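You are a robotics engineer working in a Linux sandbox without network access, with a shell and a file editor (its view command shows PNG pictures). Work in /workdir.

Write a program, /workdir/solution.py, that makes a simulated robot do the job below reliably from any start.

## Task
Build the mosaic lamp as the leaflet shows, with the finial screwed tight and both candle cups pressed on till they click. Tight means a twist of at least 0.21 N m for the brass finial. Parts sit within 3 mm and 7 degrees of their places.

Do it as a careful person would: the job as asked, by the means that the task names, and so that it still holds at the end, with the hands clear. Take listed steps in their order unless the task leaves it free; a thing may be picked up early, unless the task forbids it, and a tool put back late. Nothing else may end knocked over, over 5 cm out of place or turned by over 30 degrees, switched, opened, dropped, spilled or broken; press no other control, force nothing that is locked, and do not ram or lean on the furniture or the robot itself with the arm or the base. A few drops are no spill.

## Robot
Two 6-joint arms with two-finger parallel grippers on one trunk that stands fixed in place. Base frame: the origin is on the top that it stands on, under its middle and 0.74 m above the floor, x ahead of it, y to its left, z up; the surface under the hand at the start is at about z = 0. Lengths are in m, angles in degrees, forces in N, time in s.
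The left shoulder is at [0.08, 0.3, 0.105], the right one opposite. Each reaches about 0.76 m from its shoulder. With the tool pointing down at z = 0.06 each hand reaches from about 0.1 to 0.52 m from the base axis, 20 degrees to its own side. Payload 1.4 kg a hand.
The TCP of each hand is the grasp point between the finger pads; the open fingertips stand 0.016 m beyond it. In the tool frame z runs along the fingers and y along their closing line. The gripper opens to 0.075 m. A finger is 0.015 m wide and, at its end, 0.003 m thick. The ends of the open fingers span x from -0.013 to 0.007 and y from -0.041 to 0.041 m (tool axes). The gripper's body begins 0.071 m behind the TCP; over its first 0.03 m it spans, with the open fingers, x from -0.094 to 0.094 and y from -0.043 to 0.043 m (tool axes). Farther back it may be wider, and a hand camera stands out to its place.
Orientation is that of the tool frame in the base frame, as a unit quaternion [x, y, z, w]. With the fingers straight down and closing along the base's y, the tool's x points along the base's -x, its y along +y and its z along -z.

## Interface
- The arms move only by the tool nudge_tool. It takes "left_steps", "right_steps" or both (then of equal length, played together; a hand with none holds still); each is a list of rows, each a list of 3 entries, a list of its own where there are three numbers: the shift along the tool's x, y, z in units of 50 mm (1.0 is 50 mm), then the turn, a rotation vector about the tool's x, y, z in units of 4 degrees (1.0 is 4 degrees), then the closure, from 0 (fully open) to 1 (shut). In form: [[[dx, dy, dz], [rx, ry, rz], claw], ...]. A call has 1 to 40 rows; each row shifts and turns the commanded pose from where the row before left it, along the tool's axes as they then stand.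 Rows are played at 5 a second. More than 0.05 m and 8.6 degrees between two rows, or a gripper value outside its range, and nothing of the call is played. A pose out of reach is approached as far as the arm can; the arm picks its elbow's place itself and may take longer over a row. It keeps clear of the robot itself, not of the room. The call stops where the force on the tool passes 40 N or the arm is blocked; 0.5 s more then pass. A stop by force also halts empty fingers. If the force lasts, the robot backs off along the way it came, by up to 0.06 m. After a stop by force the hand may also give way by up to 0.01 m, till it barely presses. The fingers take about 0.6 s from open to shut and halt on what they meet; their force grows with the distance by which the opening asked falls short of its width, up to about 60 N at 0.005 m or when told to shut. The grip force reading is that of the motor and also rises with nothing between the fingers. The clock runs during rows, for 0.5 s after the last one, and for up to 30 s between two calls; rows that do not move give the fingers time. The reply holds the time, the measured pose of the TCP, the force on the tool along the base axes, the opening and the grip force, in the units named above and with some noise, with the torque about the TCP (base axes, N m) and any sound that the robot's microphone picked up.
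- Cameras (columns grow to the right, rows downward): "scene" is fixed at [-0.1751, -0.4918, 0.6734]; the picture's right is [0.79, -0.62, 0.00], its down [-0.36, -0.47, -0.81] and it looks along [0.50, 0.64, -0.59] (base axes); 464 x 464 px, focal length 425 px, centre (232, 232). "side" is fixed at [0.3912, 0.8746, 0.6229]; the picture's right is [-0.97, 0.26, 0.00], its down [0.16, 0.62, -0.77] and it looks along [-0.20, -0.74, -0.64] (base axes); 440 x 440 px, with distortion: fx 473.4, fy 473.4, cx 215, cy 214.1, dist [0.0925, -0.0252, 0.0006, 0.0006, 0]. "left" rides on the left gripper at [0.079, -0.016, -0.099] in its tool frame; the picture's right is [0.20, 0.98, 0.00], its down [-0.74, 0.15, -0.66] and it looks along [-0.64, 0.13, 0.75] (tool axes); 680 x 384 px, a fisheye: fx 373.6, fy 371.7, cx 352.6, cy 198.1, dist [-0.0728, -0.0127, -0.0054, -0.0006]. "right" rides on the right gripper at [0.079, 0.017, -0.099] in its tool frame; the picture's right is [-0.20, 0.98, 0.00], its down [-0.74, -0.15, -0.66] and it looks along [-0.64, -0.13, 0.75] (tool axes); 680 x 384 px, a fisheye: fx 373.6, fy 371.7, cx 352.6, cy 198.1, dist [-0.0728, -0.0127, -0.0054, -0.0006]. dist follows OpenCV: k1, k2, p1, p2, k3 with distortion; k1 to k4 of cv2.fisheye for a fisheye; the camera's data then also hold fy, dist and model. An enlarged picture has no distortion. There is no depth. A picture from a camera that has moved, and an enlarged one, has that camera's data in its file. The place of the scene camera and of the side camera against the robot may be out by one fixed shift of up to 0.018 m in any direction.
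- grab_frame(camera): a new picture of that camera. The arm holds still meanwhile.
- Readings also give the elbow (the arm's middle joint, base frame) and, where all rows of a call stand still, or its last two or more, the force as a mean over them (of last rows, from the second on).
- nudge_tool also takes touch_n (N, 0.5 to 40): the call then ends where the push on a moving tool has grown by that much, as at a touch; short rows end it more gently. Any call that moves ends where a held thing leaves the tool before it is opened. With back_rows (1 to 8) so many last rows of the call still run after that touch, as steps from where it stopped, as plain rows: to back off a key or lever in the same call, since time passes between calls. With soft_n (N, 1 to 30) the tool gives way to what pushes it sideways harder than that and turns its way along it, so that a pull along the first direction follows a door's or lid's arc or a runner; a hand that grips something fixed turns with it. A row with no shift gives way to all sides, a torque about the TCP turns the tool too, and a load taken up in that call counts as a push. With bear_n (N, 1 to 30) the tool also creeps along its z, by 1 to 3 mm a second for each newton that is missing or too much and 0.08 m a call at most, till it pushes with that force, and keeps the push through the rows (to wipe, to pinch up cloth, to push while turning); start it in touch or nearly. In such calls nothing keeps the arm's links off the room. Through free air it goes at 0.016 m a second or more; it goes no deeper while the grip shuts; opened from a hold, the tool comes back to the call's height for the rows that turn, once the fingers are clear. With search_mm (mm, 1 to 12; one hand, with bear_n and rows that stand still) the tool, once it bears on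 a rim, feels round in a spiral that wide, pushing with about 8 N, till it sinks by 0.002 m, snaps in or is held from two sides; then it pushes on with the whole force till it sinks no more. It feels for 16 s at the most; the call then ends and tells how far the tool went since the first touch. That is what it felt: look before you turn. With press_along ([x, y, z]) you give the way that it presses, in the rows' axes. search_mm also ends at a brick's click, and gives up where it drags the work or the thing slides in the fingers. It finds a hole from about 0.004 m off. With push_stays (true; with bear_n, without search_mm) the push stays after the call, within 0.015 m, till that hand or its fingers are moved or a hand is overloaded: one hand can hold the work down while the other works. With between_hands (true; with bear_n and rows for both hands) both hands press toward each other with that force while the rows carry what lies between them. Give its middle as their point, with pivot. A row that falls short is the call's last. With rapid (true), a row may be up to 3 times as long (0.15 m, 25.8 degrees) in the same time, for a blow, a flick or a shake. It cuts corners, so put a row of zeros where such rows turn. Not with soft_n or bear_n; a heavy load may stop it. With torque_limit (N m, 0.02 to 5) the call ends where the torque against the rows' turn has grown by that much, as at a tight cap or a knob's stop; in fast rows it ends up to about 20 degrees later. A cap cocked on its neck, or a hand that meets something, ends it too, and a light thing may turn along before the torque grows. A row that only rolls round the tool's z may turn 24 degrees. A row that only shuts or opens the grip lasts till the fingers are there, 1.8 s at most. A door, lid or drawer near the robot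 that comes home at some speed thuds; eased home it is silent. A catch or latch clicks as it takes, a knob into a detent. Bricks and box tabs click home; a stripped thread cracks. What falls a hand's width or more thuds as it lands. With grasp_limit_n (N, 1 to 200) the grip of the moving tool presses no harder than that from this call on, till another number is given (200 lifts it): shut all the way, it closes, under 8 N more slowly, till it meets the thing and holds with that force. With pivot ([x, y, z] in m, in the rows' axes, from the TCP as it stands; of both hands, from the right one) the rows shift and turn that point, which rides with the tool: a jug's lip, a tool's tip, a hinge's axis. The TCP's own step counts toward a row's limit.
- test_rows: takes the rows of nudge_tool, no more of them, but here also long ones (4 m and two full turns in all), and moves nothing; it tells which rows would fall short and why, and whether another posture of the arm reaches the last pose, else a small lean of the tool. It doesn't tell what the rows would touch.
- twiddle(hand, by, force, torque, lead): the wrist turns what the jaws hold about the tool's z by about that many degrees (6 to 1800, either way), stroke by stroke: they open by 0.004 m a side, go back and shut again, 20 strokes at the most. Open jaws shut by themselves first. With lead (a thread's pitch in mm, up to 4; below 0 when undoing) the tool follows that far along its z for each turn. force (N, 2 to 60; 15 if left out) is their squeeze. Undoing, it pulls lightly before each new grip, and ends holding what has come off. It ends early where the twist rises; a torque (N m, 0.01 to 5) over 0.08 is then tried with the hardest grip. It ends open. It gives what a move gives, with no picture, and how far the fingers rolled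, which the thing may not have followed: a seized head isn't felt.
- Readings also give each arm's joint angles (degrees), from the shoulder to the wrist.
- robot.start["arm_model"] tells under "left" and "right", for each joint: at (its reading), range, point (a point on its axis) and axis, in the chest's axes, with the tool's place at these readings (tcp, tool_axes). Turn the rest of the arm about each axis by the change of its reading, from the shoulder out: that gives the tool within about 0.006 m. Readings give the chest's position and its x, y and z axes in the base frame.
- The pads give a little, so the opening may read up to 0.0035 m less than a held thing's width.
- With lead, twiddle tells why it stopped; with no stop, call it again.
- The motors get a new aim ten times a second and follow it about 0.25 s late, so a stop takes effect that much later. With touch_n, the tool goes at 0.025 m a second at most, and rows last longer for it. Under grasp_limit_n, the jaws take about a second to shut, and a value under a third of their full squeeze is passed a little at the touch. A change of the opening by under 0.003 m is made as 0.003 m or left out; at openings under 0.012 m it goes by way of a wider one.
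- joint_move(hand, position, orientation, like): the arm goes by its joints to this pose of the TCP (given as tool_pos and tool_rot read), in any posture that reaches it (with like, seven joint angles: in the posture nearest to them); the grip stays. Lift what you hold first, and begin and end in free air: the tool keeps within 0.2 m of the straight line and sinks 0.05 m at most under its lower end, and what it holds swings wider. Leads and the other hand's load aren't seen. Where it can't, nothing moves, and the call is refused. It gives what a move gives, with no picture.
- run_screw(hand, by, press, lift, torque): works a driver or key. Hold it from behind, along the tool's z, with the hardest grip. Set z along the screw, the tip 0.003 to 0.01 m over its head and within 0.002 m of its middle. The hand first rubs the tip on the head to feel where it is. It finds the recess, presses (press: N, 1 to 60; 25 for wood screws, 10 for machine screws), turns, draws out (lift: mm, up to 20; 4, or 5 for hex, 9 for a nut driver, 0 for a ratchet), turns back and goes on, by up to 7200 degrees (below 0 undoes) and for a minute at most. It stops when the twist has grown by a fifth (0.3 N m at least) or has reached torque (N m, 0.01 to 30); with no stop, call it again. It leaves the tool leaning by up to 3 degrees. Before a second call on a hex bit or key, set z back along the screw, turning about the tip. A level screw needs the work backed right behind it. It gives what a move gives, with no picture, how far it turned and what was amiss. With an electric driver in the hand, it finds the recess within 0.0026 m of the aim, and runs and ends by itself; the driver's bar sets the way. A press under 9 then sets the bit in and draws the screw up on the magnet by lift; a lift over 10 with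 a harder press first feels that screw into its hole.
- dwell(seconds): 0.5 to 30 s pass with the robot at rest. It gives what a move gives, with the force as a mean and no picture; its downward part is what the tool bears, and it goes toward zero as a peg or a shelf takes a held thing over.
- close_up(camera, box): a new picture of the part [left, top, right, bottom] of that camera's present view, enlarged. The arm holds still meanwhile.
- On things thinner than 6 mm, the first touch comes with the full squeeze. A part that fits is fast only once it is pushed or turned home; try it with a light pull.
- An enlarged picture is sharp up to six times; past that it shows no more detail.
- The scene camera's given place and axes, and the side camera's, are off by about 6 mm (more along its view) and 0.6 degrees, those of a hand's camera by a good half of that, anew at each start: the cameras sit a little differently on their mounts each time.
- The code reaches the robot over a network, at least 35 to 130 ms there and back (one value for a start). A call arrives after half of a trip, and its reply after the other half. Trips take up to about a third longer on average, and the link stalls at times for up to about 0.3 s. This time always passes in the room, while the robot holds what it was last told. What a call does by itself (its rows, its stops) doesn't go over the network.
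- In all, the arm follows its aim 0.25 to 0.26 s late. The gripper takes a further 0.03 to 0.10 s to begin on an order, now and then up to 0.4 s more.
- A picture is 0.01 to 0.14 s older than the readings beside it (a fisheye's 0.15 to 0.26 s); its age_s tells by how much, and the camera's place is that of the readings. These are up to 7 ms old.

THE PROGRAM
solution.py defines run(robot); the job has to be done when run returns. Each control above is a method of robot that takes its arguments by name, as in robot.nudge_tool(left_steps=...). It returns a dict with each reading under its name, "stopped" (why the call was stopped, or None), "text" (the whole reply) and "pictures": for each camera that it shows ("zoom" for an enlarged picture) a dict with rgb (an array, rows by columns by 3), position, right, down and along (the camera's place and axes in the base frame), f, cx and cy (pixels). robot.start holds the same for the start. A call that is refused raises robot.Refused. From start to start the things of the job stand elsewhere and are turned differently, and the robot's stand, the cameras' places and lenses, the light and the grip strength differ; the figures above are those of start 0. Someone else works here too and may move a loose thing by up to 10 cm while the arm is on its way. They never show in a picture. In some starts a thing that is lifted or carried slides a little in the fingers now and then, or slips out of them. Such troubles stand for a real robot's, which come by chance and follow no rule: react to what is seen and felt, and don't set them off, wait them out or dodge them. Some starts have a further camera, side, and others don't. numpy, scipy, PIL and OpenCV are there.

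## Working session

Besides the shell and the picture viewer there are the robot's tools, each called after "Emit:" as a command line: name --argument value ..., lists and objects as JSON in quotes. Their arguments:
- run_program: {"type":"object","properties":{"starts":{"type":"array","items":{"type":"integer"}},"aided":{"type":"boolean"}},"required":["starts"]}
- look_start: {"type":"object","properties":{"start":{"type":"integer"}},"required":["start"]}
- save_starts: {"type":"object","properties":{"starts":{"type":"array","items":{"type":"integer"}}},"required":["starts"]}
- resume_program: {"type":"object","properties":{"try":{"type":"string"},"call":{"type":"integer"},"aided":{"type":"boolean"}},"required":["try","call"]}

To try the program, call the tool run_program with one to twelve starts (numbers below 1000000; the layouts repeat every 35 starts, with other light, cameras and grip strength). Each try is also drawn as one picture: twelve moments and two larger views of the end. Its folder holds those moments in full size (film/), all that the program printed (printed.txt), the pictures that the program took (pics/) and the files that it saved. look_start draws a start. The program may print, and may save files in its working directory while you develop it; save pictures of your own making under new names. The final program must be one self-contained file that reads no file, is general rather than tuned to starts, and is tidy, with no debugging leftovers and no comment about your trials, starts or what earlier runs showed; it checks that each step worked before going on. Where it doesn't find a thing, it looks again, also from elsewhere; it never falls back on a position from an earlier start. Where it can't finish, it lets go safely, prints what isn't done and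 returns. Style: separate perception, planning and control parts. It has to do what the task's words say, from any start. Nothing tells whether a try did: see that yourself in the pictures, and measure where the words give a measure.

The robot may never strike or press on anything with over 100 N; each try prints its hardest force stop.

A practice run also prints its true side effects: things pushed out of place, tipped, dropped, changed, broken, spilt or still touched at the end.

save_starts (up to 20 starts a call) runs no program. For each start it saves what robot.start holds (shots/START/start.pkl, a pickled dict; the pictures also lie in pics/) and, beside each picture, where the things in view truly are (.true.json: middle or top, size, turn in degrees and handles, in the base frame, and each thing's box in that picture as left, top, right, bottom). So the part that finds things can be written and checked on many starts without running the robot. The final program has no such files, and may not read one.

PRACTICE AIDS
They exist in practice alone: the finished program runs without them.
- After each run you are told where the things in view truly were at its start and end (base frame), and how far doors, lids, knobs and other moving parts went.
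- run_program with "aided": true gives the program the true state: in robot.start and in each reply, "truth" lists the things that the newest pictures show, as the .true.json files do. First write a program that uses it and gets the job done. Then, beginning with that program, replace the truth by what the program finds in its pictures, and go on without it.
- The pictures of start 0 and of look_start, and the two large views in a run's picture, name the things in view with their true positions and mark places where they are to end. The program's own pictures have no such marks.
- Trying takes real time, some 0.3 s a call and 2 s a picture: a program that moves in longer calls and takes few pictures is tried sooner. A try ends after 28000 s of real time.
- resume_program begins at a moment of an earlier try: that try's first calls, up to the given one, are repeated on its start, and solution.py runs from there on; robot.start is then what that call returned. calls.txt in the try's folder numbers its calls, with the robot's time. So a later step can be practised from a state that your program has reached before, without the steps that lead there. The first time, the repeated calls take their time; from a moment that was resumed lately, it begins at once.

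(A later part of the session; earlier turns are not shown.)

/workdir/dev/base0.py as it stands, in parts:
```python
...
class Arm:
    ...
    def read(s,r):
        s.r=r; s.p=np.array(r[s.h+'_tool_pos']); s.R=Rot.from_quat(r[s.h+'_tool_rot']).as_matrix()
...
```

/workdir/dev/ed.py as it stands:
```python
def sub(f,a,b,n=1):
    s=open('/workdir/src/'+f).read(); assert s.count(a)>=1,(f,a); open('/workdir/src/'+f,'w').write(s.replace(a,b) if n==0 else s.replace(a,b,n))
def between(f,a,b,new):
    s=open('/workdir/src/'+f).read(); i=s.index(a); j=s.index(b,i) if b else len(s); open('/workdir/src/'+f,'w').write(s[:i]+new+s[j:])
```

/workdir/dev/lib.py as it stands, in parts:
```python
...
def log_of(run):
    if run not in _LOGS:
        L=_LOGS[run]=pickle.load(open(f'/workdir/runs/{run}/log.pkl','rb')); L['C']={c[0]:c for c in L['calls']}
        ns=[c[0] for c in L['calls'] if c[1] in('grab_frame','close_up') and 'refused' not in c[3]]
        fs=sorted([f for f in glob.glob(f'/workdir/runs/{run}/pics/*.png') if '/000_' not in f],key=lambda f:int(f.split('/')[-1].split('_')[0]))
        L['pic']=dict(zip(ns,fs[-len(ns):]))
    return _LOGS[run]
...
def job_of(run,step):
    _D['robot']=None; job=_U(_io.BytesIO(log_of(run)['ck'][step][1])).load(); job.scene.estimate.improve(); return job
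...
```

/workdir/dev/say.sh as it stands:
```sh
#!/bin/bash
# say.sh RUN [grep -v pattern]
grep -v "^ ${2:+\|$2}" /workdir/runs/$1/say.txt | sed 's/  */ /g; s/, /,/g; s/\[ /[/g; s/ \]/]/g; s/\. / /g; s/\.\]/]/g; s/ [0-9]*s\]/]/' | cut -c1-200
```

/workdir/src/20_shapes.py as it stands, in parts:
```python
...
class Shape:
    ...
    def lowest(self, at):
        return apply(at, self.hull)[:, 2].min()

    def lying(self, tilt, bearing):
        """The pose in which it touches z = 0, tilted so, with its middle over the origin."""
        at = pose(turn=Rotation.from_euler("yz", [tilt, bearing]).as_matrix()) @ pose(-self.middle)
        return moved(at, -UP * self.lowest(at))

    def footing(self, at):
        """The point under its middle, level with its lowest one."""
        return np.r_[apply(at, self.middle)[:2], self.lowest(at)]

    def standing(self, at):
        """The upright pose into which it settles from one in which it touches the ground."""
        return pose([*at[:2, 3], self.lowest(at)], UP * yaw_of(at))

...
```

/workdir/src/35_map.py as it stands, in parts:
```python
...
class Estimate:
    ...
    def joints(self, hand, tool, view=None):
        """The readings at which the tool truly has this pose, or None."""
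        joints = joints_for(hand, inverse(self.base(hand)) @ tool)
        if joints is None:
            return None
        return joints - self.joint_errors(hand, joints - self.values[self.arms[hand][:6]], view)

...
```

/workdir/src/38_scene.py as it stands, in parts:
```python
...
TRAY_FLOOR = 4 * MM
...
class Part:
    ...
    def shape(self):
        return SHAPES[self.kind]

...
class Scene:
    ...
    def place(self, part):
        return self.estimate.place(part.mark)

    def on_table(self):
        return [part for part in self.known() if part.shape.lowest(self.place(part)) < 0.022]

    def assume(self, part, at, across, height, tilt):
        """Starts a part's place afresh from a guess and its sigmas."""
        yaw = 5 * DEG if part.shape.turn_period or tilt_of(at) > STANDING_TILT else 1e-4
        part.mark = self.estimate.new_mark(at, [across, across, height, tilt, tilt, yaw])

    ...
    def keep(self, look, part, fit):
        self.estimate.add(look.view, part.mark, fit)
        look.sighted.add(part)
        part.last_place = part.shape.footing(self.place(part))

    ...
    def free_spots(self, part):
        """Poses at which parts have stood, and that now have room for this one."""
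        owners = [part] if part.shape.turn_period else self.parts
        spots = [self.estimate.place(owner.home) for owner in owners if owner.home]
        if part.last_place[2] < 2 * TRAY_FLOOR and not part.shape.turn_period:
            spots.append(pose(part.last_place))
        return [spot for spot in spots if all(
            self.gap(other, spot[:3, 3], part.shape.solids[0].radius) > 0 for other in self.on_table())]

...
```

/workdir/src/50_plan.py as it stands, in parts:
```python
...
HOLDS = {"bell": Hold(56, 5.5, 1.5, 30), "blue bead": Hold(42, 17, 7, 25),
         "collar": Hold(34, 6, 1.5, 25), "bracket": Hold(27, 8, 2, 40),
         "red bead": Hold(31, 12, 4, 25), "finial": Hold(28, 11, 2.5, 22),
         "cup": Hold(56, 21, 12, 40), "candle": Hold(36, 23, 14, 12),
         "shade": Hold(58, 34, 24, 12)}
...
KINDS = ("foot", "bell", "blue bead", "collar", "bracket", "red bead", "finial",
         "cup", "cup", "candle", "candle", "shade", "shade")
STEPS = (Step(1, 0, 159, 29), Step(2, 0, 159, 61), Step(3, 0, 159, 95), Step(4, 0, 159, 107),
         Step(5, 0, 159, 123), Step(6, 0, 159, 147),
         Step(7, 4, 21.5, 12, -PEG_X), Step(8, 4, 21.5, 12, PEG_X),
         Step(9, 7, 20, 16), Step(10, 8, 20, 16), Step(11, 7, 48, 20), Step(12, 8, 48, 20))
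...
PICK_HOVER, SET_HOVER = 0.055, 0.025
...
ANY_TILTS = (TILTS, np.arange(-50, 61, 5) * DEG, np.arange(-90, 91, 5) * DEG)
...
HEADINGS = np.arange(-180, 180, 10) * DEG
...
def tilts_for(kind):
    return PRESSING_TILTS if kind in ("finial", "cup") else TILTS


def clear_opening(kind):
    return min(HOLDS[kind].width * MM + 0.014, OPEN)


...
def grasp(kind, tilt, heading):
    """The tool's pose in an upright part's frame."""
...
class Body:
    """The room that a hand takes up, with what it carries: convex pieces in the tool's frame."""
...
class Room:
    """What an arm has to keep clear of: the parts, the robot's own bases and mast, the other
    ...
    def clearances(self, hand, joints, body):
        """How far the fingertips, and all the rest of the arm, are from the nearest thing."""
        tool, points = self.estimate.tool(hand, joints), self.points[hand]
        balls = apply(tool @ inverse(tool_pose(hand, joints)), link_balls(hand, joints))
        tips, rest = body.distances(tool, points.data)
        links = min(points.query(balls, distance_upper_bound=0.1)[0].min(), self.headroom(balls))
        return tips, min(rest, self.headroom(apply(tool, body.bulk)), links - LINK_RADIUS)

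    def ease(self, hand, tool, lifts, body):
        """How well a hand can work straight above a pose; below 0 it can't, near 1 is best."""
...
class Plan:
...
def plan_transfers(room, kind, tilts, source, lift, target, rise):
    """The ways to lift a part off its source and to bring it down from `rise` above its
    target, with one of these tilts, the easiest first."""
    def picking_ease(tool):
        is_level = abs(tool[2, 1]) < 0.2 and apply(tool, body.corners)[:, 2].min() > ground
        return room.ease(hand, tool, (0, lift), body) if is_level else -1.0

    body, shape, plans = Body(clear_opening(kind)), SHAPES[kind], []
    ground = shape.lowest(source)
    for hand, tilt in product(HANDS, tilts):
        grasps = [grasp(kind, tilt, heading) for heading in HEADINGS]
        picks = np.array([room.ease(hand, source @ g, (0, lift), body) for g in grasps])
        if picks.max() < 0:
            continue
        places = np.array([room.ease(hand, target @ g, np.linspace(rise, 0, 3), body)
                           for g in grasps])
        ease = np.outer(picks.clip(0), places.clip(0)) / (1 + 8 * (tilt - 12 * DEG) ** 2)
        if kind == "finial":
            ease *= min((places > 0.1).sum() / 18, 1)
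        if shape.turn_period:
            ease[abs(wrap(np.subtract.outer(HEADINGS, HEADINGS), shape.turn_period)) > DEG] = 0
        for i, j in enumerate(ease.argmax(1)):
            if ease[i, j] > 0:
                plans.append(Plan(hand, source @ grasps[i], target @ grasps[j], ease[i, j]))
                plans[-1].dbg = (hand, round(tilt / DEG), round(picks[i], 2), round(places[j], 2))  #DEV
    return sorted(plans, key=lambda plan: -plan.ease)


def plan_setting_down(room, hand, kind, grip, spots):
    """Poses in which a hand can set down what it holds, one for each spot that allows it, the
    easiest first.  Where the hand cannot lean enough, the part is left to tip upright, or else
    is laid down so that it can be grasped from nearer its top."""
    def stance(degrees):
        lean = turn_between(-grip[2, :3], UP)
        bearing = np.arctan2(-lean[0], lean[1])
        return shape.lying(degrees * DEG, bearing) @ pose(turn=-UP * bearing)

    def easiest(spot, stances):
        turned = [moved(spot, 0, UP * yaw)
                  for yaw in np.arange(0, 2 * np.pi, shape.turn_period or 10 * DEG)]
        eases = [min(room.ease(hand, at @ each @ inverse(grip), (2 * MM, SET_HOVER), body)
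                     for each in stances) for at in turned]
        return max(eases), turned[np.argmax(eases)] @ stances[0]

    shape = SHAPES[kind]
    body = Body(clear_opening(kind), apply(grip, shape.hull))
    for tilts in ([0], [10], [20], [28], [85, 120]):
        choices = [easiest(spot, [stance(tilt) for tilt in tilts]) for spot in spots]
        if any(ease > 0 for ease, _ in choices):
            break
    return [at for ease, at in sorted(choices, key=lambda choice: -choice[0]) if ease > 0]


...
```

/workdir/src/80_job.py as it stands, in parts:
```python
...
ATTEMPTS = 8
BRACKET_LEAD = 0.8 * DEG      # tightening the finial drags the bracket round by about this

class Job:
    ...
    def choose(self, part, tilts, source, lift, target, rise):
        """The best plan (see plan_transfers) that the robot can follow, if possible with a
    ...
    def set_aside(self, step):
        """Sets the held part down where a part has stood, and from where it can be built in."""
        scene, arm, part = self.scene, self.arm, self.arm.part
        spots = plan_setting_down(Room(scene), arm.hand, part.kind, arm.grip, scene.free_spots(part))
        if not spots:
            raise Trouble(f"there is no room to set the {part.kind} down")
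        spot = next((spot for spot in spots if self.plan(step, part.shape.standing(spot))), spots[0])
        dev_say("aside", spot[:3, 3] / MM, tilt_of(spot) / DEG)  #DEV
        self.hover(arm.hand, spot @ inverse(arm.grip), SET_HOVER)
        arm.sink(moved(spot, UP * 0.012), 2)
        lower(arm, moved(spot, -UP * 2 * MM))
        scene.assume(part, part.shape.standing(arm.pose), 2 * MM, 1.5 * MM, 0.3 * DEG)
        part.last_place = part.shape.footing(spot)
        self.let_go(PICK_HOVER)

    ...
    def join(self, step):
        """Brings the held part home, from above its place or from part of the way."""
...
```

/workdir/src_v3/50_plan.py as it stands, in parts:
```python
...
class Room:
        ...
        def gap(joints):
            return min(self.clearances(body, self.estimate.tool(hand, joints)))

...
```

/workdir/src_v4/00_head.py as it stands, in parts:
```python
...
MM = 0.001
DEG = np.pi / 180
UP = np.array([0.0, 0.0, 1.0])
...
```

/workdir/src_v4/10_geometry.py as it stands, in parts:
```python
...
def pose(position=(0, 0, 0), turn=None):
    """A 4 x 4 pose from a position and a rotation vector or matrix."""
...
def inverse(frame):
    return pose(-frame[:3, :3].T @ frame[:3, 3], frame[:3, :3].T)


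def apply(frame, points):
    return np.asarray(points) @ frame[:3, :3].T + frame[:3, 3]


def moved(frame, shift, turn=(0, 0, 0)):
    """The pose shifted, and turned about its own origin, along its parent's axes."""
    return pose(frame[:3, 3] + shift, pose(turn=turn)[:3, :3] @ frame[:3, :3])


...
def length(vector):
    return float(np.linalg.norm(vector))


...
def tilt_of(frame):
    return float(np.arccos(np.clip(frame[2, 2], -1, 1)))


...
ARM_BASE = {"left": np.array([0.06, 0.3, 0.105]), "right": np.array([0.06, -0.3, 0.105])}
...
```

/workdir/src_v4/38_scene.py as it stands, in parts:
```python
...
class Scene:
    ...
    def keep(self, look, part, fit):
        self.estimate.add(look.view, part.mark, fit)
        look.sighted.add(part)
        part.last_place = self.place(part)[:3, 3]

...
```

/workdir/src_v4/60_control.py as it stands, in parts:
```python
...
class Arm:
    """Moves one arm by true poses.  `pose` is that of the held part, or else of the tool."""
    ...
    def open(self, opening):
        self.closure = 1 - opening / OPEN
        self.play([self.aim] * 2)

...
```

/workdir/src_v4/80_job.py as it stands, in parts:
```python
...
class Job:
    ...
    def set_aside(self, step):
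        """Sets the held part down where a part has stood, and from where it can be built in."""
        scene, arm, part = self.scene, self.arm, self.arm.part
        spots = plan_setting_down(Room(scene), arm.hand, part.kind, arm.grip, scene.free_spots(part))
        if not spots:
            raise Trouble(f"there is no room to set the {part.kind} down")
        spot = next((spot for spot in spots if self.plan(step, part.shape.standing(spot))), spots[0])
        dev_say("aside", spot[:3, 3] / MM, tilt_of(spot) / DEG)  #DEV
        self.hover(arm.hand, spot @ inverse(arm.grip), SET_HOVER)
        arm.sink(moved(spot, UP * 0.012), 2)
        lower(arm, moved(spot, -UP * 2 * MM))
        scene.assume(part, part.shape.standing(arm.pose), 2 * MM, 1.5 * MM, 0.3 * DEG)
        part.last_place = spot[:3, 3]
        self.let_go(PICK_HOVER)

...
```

```bash
cd /workdir && python3 - <<'E'
exec(open('/workdir/dev/lib.py').read())
L=log_of('018_start26')
print([(n,L['C'][n][1]) for n in range(247,253)])
job=job_of('018_start26',4); sc=job.scene; part=sc.parts[5]
m=[e[3] for e in L['ev'] if e[0]=='move' and e[1]==259][0]; m0=[e[3] for e in L['ev'] if e[0]=='move' and e[1]==258][0]
at=m0['tool']@m['grip']; print(at, m0['q']/DEG)
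sc.assume(part,at,MM,MM,DEG); room=Room(sc,part); body=Body(clear_opening(part.kind))
for t in np.arange(-120,121,10):
    for h in HEADINGS:
        tool=at@grasp(part.kind,t*DEG,h)
        if abs(tool[2,1])<.09 and tool[2,2]<-.6:
            q=sc.estimate.joints('left',tool); q2=sc.estimate.joints('left',moved(tool,UP*PICK_HOVER))
            print(t,round(h/DEG),(q/DEG).round(),(q2/DEG).round(),np.round(np.array(room.clearances('left',q,body))/MM),round((apply(tool,body.corners)[:,2].min()-part.shape.lowest(at))/MM,1))
E
grep -n "picking_ease" src/50_plan.py; for s in 17 22 8; do dev/say.sh 018_start$s | sed -n '/step 8/,$p' | grep "above\|lowered\|placed\|plan \|step" | cut -c1-100; done
```

```text
[(247, 'nudge_tool'), (248, 'grab_frame'), (249, 'close_up'), (250, 'nudge_tool'), (251, 'nudge_tool'), (252, 'nudge_tool')]
[[-0.29 -0.1  -0.95  0.18]
 [ 0.03 -0.99  0.1   0.26]
 [-0.96  0.    0.29  0.02]
 [ 0.    0.    0.    1.  ]] [ 66.91  51.01 -26.8  -52.1   25.08 -86.69]
-120 -180 [-11.  27.  32. -16.  -4.   0.] [-11.  19.  28.  -4.  -4.   0.] [ 36. -15.] -5.1
-110 -180 [-11.  17.  37. -21.  -3.   1.] [-11.  10.  31.  -8.  -3.   1.] [35.  4.] 7.3
-100 -180 [-12.   6.  42. -26.  -3.   2.] [-12.   0.  34. -12.  -3.   2.] [35.  4.] 7.5
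-90 -180 [-12.  -5.  47. -30.  -2.   3.] [-13. -10.  37. -16.  -2.   3.] [ 38. -11.] 8.0
-80 -180 [-13. -16.  52. -33.  -1.   4.] [-14. -20.  41. -19.  -1.   4.] [38. -6.] 8.6
-70 -180 [-15. -29.  57. -36.   0.   6.] [-15. -31.  45. -22.   0.   6.] [36. -4.] 8.7
-60 -180 [-18. -42.  62. -37.   2.   8.] [-18. -42.  49. -25.   2.   8.] [34. -0.] 7.2
-50 -180 [-22. -56.  66. -37.   6.  11.] [-22. -53.  53. -27.   6.  12.] [ 32. -32.] 6.0
-40 -180 [-31. -71.  70. -34.  13.  18.] [-32. -65.  57. -27.  13.  18.] [ 27. -66.] 5.0
-30 -180 [-57. -81.  72. -26.  32.  39.] [-57. -73.  59. -22.  32.  39.] [ 25. -94.] 4.3
30 0 [-162.  -25.   80.  -19.   16.  -22.] [-161.  -37.   70.    3.   16.  -22.] [ 14. -94.] 1.2
40 0 [-148.  -47.   77.   -8.   19.  -37.] [-147.  -51.   65.    8.   20.  -38.] [  9. -59.] 7.6
50 0 [-105.  -67.   73.   -7.   22.  -84.] [-104.  -63.   60.    1.   22.  -85.] [ 11. -35.] 8.4
60 0 [ -48.  -68.   69.  -16.    8. -142.] [ -48.  -63.   56.   -8.    8. -142.] [ 14. -18.] 9.3
70 0 [ -28.  -55.   66.  -18.    1. -161.] [ -28.  -52.   52.   -8.    1. -161.] [ 18. -13.] 10.5
80 0 [ -21.  -41.   61.  -18.   -2. -169.] [ -21.  -41.   49.   -5.   -2. -169.] [ 20. -10.] 10.1
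90 0 [ -17.  -28.   56.  -16.   -3. -173.] [ -17.  -30.   45.   -2.   -3. -173.] [ 24. -10.] 8.9
100 0 [ -15.  -16.   51.  -13.   -4. -176.] [ -15.  -19.   41.    1.   -4. -175.] [28. -4.] 8.0
110 0 [ -13.   -4.   46.   -9.   -4. -177.] [ -13.   -9.   37.    4.   -4. -177.] [36. 14.] 7.3
120 0 [ -12.    7.   41.   -5.   -5. -179.] [ -12.    1.   33.    8.   -5. -179.] [39.  0.] 6.9
250:    def picking_ease(tool):
[448] == step 8 candle real 1762
[449] plan candle right 15 0.81 0.58
[466] above [-0.6 -0.2 0.7 0 -0 0]
[467] lowered [0.3 0.2 -0.2 0.2 -0.2 -0.1] [0.7 0.2 1.8]
[472] placed 1 [0 0.6 -0.3 0 0.4 0] [285,-149,137,-25,0]
[472] == step 9 candle real 1812
[473] plan candle right 20 0.84 0.61
[490] above [-0.6 0.1 -1.7 0.1 0.2 0]
[491] lowered [0.3 1 -0.3 0.5 -0.2 -0] [1 1.1 1.8]
[496] placed 1 [-0.8 1.1 -0.2 -0.7 0.5 0] [283,10,137,-31,0]
[496] == step 10 shade real 1868
[496] plan shade right 20 0.87 0.63
[514] above [-0.5 -0.5 -0 -0 0.2 -0]
[517] lowered [0.1 0.8 -1.2 0.2 -0.2 0] [0.2 0.5 0.9]
[522] placed 1 [-0.8 0.3 -0.6 0 -0 0] [285,-149,140,-10,0]
[522] == step 11 shade real 1934
[522] plan shade right 25 0.88 0.72
[539] above [-1 -0.1 0.4 -0.1 0 0]
[542] lowered [0.4 1 -1.5 0.2 -0.2 -0.1] [0.9 1 0.9]
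[547] placed 1 [-0.8 0.5 -0.4 0.2 -0.1 -0] [282,11,140,-40,0]
[432] == step 8 candle real 1762
[433] plan candle right 15 0.82 0.57
[451] above [-0.1 0.4 -1.2 0.2 -0 -0]
[452] lowered [-0.1 -0 0 0.3 -0.3 -0] [0.2 1.9 1.3]
[457] placed 1 [-0.1 0.7 -0.2 0.4 0.4 0] [284,-150,137,122,0]
[457] == step 9 candle real 1819
[458] plan candle right 20 0.8 0.61
[475] above [-1 0.1 -0.7 -0.1 0.1 -0]
[476] lowered [0.3 0.7 -0.2 0.4 -0.3 0] [-1.2 -1.2 1]
[481] placed 1 [-0.7 0.8 -0.2 -0.8 0.2 0] [283,10,137,-104,0]
[481] == step 10 shade real 1873
[481] plan shade right 20 0.86 0.66
[499] above [-0.5 0.3 0.7 -0 0.1 -0]
[502] lowered [0.4 -0.2 -1.2 0.2 -0.2 -0.3] [0.6 -0.3 0.7]
[507] placed 1 [-0.9 0.1 -0.6 0.1 -0.1 0] [284,-150,140,-47,0]
[507] == step 11 shade real 1938
[507] plan shade right 25 0.89 0.74
[524] above [-0.1 -0.3 -1.5 -0.3 0.1 0]
[527] lowered [1.3 0.8 -1.3 0 -0.3 -0] [1.4 1.3 0.7]
[532] placed 1 [-0.3 0.4 -0.6 -0 -0.1 0] [283,10,140,-28,0]
[428] == step 8 candle real 1653
[429] plan candle right 15 0.8 0.59
[448] above [-0 -0.4 0.3 -0 0 -0]
[449] lowered [0.3 0.2 0.2 0.1 -0.1 0] [0.9 0.8 2.3]
[454] placed 1 [-0.1 0.5 -0.4 -0 1 0] [284,-150,137,-115,0]
[454] == step 9 candle real 1712
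[455] plan candle right 20 0.79 0.62
[473] above [-1 0.7 0.2 -0.2 0.1 -0]
[474] lowered [0.9 0 0.7 0.6 -0.6 -0.1] [1.4 0.7 2.6]
[479] placed 1 [-0.7 0.9 0.1 -0.7 0.6 0] [285,10,137,10,0]
[479] == step 10 shade real 1764
[479] plan shade right 20 0.87 0.68
[496] above [-0.8 0.4 -0.6 -0.1 0 -0]
[499] lowered [0.8 0.6 -1.4 -0 -0 0] [0.2 1.1 2.8]
[504] placed 1 [-0.2 0.8 -0.6 0.1 -0.1 -0] [284,-150,140,-10,0]
[504] == step 11 shade real 1820
[504] plan shade right 25 0.88 0.75
[521] above [-0.3 -0.3 -0.3 -0.1 -0 0]
[524] lowered [0.6 -0 -0.8 0.2 -0.3 -0] [0.6 1.1 1.8]
[529] placed 1 [-0 -0.4 -0.3 0.1 -0.1 0] [285,10,140,-60,0]
```

```bash
cd /workdir && python3 - <<'E'
exec(open('dev/ed.py').read())
sub('50_plan.py',"picks = np.array([room.ease(hand, source @ g, (0, lift), body) for g in grasps])","picks = np.array([picking_ease(source @ g) for g in grasps])")
sub('50_plan.py',"[28], [85, 120]):","[28], [85, 120], [70], [100], [55]):")
sub('80_job.py',"BRACKET_LEAD = 0.8","BRACKET_LEAD = 0.6")
E
dev/say.sh 018_start29 "TEXT every\|confirm" | sed -n '/step 0/,/step 1 /p' | cut -c1-150; dev/say.sh 018_start27 "TEXT every\|confirm" | grep -A7 -B2 "left the tool" | cut -c1-150; grep -h -A0 "slipped" runs/0*/say.txt | cut -c1-100 | sort -u | head -30
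cat > dev/t_lying.py <<'E'
"""planning only: can a fallen part be stood up?"""
exec(open('/workdir/dev/lib.py').read())
run=sys.argv[1]; rng=np.random.default_rng(int(sys.argv[2])); Arm.clears_body=lambda s,t,h: length((t[:3,3]-ARM_BASE[s.hand])[:2])>.1
for k,tilts in((1,(72,90)),(4,(73,90)),(5,(85,119)),(8,(90,)),(9,(90,)),(10,(90,)),(11,(90,))):
    out=[]
    for trial in range(6):
        job=job_of(run,k); sc=job.scene; step=STEPS[k]; part=sc.parts[step.part]; sh=part.shape; home=sc.place(part)[:3,3]; part.mark=None
        while 1:
            p=home+np.r_[rng.uniform(-.025,.025,2),0]
            if all(sc.gap(o,p,1.4*max(sh.radius,sh.height/2))>0 for o in sc.on_table()): break
        at=moved(sh.lying(rng.choice(tilts)*DEG,rng.uniform(0,6.28)),p); s=''
        for _ in range(3):
            sc.assume(part,at,MM,MM,DEG); part.last_place=sh.footing(at)
            plan=next(filter(None,(job.choose(part,t,at,PICK_HOVER,at,PICK_HOVER) for t in ANY_TILTS)),None)
            if not plan: s+='NOPICK'; break
            part.mark=None; spots=plan_setting_down(Room(sc),plan.hand,part.kind,inverse(plan.pick)@at,sc.free_spots(part))
            if not spots: s+='NOSET'; break
            at=spots[0]; s+='%s%d>%d '%(plan.hand[0],plan.dbg[1],round(tilt_of(at)/DEG))
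            if tilt_of(at)<30*DEG: break
        else: s+='LOOP'
        out.append(s)
    print(KINDS[step.part],' | '.join(out),flush=True)
E
export OMP_NUM_THREADS=1 OPENBLAS_NUM_THREADS=1; (timeout 560 python3 dev/t_lying.py 015_start25 1 > /tmp/b0.txt 2>&1 &); timeout 560 python3 dev/t_lying.py 018_start8 0; sleep 20; cat /tmp/b0.txt
```

```text
[74] == step 0 bell real 458
[74] plan bell left -25 0.67 0.34
[78] TROUBLE the bell is not where it was [310,286,4,-91,0]
[95] settle [(0,777),(0,776),(0,781),(0,779),(180,-55),(180,13),(180,-56),(180,-59)] [0.91,0.87,0.85,0.83]
[95] found bell [325.4 284.5 19.4] 0.2421 [310,286,4,-91,0]
[95] anyhow bell left 15 0.87 0.87
[102] TROUBLE the fingers met something beside the bell [310,286,4,-91,0]
[105] anyhow bell left 10 0.67 0.67
[113] shut 0.0514 [-0.4 1.2 -1.6 0.1 -0 0.3]
[114] aside [325.4 284.5 3.3] 0
[119] lowered [-0.1 0.3 1.9 0.1 0.1 0.1] [0 0.8 5.6]
[122] plan bell left -20 0.09 0.13
[130] shut 0.0544 [-0.2 -0.1 -0.6 0.1 -0 -0.2]
[135] raw grip [0.4 0 0.1 0.1 0.1 0.1] 0.8408 0.5385
[135] grip [0.4 0.1 0.1 0.1 0.1 0.1] opening 0.0544
[135] base True ['foot'] [0.2 -0.2 0] from foot [0 0 29]
[139] above [0.4 0 0.6 0.1 -0.1 0]
[149] lowered [0.3 -0.7 0.4 -0.2 -0.2 0.2] [0.6 -0.3 0.3]
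[154] placed 1 [-0.9 -0.3 0.1 0.1 0.2 0] [284,-70,30,36,0]
[154] == step 1 blue bead real 779
[453] plan cup right 17 0.85 0.78
[462] shut 0.0547 [-0.8 -0.1 -2.4 0 -0.1 0]
[463] TEXT stopped in row 7 (right hand): the held thing left the tool; the commanded pose is now the measured one
[463] TROUBLE the part slipped out of the fingers [184,110,4,161,0]
[485] settle [(0,367),(0,370),(119,-151),(0,365),(0,366),(180,26),(180,30),(61,-267),(180,1),(180,49)] [0.64,0.72,0.67]
[485] found cup [183.4 110.4 17.4] 0.04359 [184,110,4,161,0]
[485] plan cup right 17 0.84 0.78
[494] shut 0.0568 [-0.2 -0.7 -1.4 -0.4 0.1 0.2]
[499] raw grip [0.1 0.4 -0.5 -0 0.1 0] 0.655 1.126
[499] grip [-0.1 0.4 -0.3 -0 0.1 0] opening 0.0568
    raise Trouble("the part slipped out of the fingers")
--
<run_path>.Trouble: the part slipped out of the fingers
[114 173s] TROUBLE the part slipped out of the fingers [188, 190, 4, -85, 0]
[187 288s] TROUBLE the part slipped out of the fingers [261, 196, 4, -88, 0]
[229 407s] TROUBLE the part slipped out of the fingers [181, 269, -3, -100, 81]
[322 625s] TROUBLE the part slipped out of the fingers [335, 180, 148, 78, 0]
[408 749s] TROUBLE the part slipped out of the fingers [219, -136, 4, 81, 0]
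[421 752s] TROUBLE the part slipped out of the fingers [284, -150, 120, -124, 0]
[434 785s] TROUBLE the part slipped out of the fingers [328, 107, 4, -108, 0]
[463 888s] TROUBLE the part slipped out of the fingers [184, 110, 4, 161, 0]
[506 896s] TROUBLE the part slipped out of the fingers [167, -390, 4, 80, 0]
[535 913s] TROUBLE the part slipped out of the fingers [281, -384, 1, -97, 96]
blue bead l55>10  | r-35>0  | r-50>20  | l60>20  | l50>10  | l60>20 
red bead l-70>70 l35>0  | l75>28  | l-85>85 l55>10  | NOPICK | l70>28  | l-85>85 l55>10 
finial NOPICK | l60>20  | l85>85 l60>20  | l60>20  | l90>85 l60>20  | l60>20 
candle r70>20  | r-50>10  | r90>85 r55>10  | r-75>85 r-45>10  | NOPICK | NOPICK
candle r85>85 r50>10  | r60>10  | r-50>10  | NOPICK | r90>85 r55>10  | r90>85 r55>10 
shade r85>85 r55>10  | r-50>10  | r90>85 r55>10  | r60>10  | r85>85 r55>10  | r90>85 r55>10 
shade r80>28  | r80>28  | r-50>10  | r85>85 r-35>0  | r-50>10  | r90>85 r-35>0 
blue bead l45>0  | l-35>0  | l-30>0  | l-30>0  | l85>85 l-45>10  | l35>0 
red bead l35>0  | l90>85 l55>10  | l70>28  | l-70>70 l-45>10  | l75>28  | l60>20 
finial l-80>85 l-50>20  | l90>85 l60>20  | l90>85 l60>20  | l90>85 l60>20  | NOPICK | l-90>85 l60>20 
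candle NOPICK | l90>85 l50>10  | l-50>10  | l60>10  | r90>85 r55>10  | r-50>10 
candle l-50>10  | r90>85 r50>0  | r60>10  | r60>10  | r60>10  | r60>10 
shade l-45>0  | r-75>28  | l-45>0  | l-45>0  | r-70>20  | l-45>0 
shade r-50>10  | r-70>20  | r55>10  | r60>10  | r-50>10  | r85>85 l-35>0 
```

```bash
cd /workdir && python3 - <<'E'
exec(open('dev/ed.py').read())
between('20_shapes.py','    def footing(self, at):','    def standing(self, at):','')
sub('38_scene.py',"part.last_place = part.shape.footing(self.place(part))","part.last_place = self.place(part)[:3, 3]")
sub('38_scene.py','''        if part.last_place[2] < 2 * TRAY_FLOOR and not part.shape.turn_period:
            spots.append(pose(part.last_place))
''','')
sub('80_job.py',"part.last_place = part.shape.footing(spot)","part.last_place = spot[:3, 3]")
E
python3 - <<'E'
exec(open('/workdir/dev/lib.py').read())
for k in HOLDS:
    b=Body(clear_opening(k)); print(k,[round(apply(grasp(k,t,0),b.corners)[:,2].min()/MM,1) for t in tilts_for(k)[::2]])
E
python3 tools/build.py dev
```

```text
bell [np.float64(1.3), np.float64(1.3), np.float64(1.4), np.float64(1.5), np.float64(1.5), np.float64(1.4), np.float64(1.3), np.float64(1.2)]
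blue bead [np.float64(6.8), np.float64(6.8), np.float64(6.9), np.float64(7.0), np.float64(7.0), np.float64(6.9), np.float64(6.8), np.float64(6.7)]
collar [np.float64(1.3), np.float64(1.3), np.float64(1.4), np.float64(1.5), np.float64(1.5), np.float64(1.4), np.float64(1.3), np.float64(1.2)]
bracket [np.float64(1.8), np.float64(1.8), np.float64(1.9), np.float64(2.0), np.float64(2.0), np.float64(1.9), np.float64(1.8), np.float64(1.7)]
red bead [np.float64(3.8), np.float64(3.8), np.float64(3.9), np.float64(4.0), np.float64(4.0), np.float64(3.9), np.float64(3.8), np.float64(3.7)]
finial [np.float64(2.4), np.float64(2.4)]
cup [np.float64(11.9), np.float64(11.9)]
candle [np.float64(13.8), np.float64(13.8), np.float64(13.9), np.float64(14.0), np.float64(14.0), np.float64(13.9), np.float64(13.8), np.float64(13.7)]
shade [np.float64(23.8), np.float64(23.8), np.float64(23.9), np.float64(24.0), np.float64(24.0), np.float64(23.9), np.float64(23.8), np.float64(23.7)]
2325 lines
```

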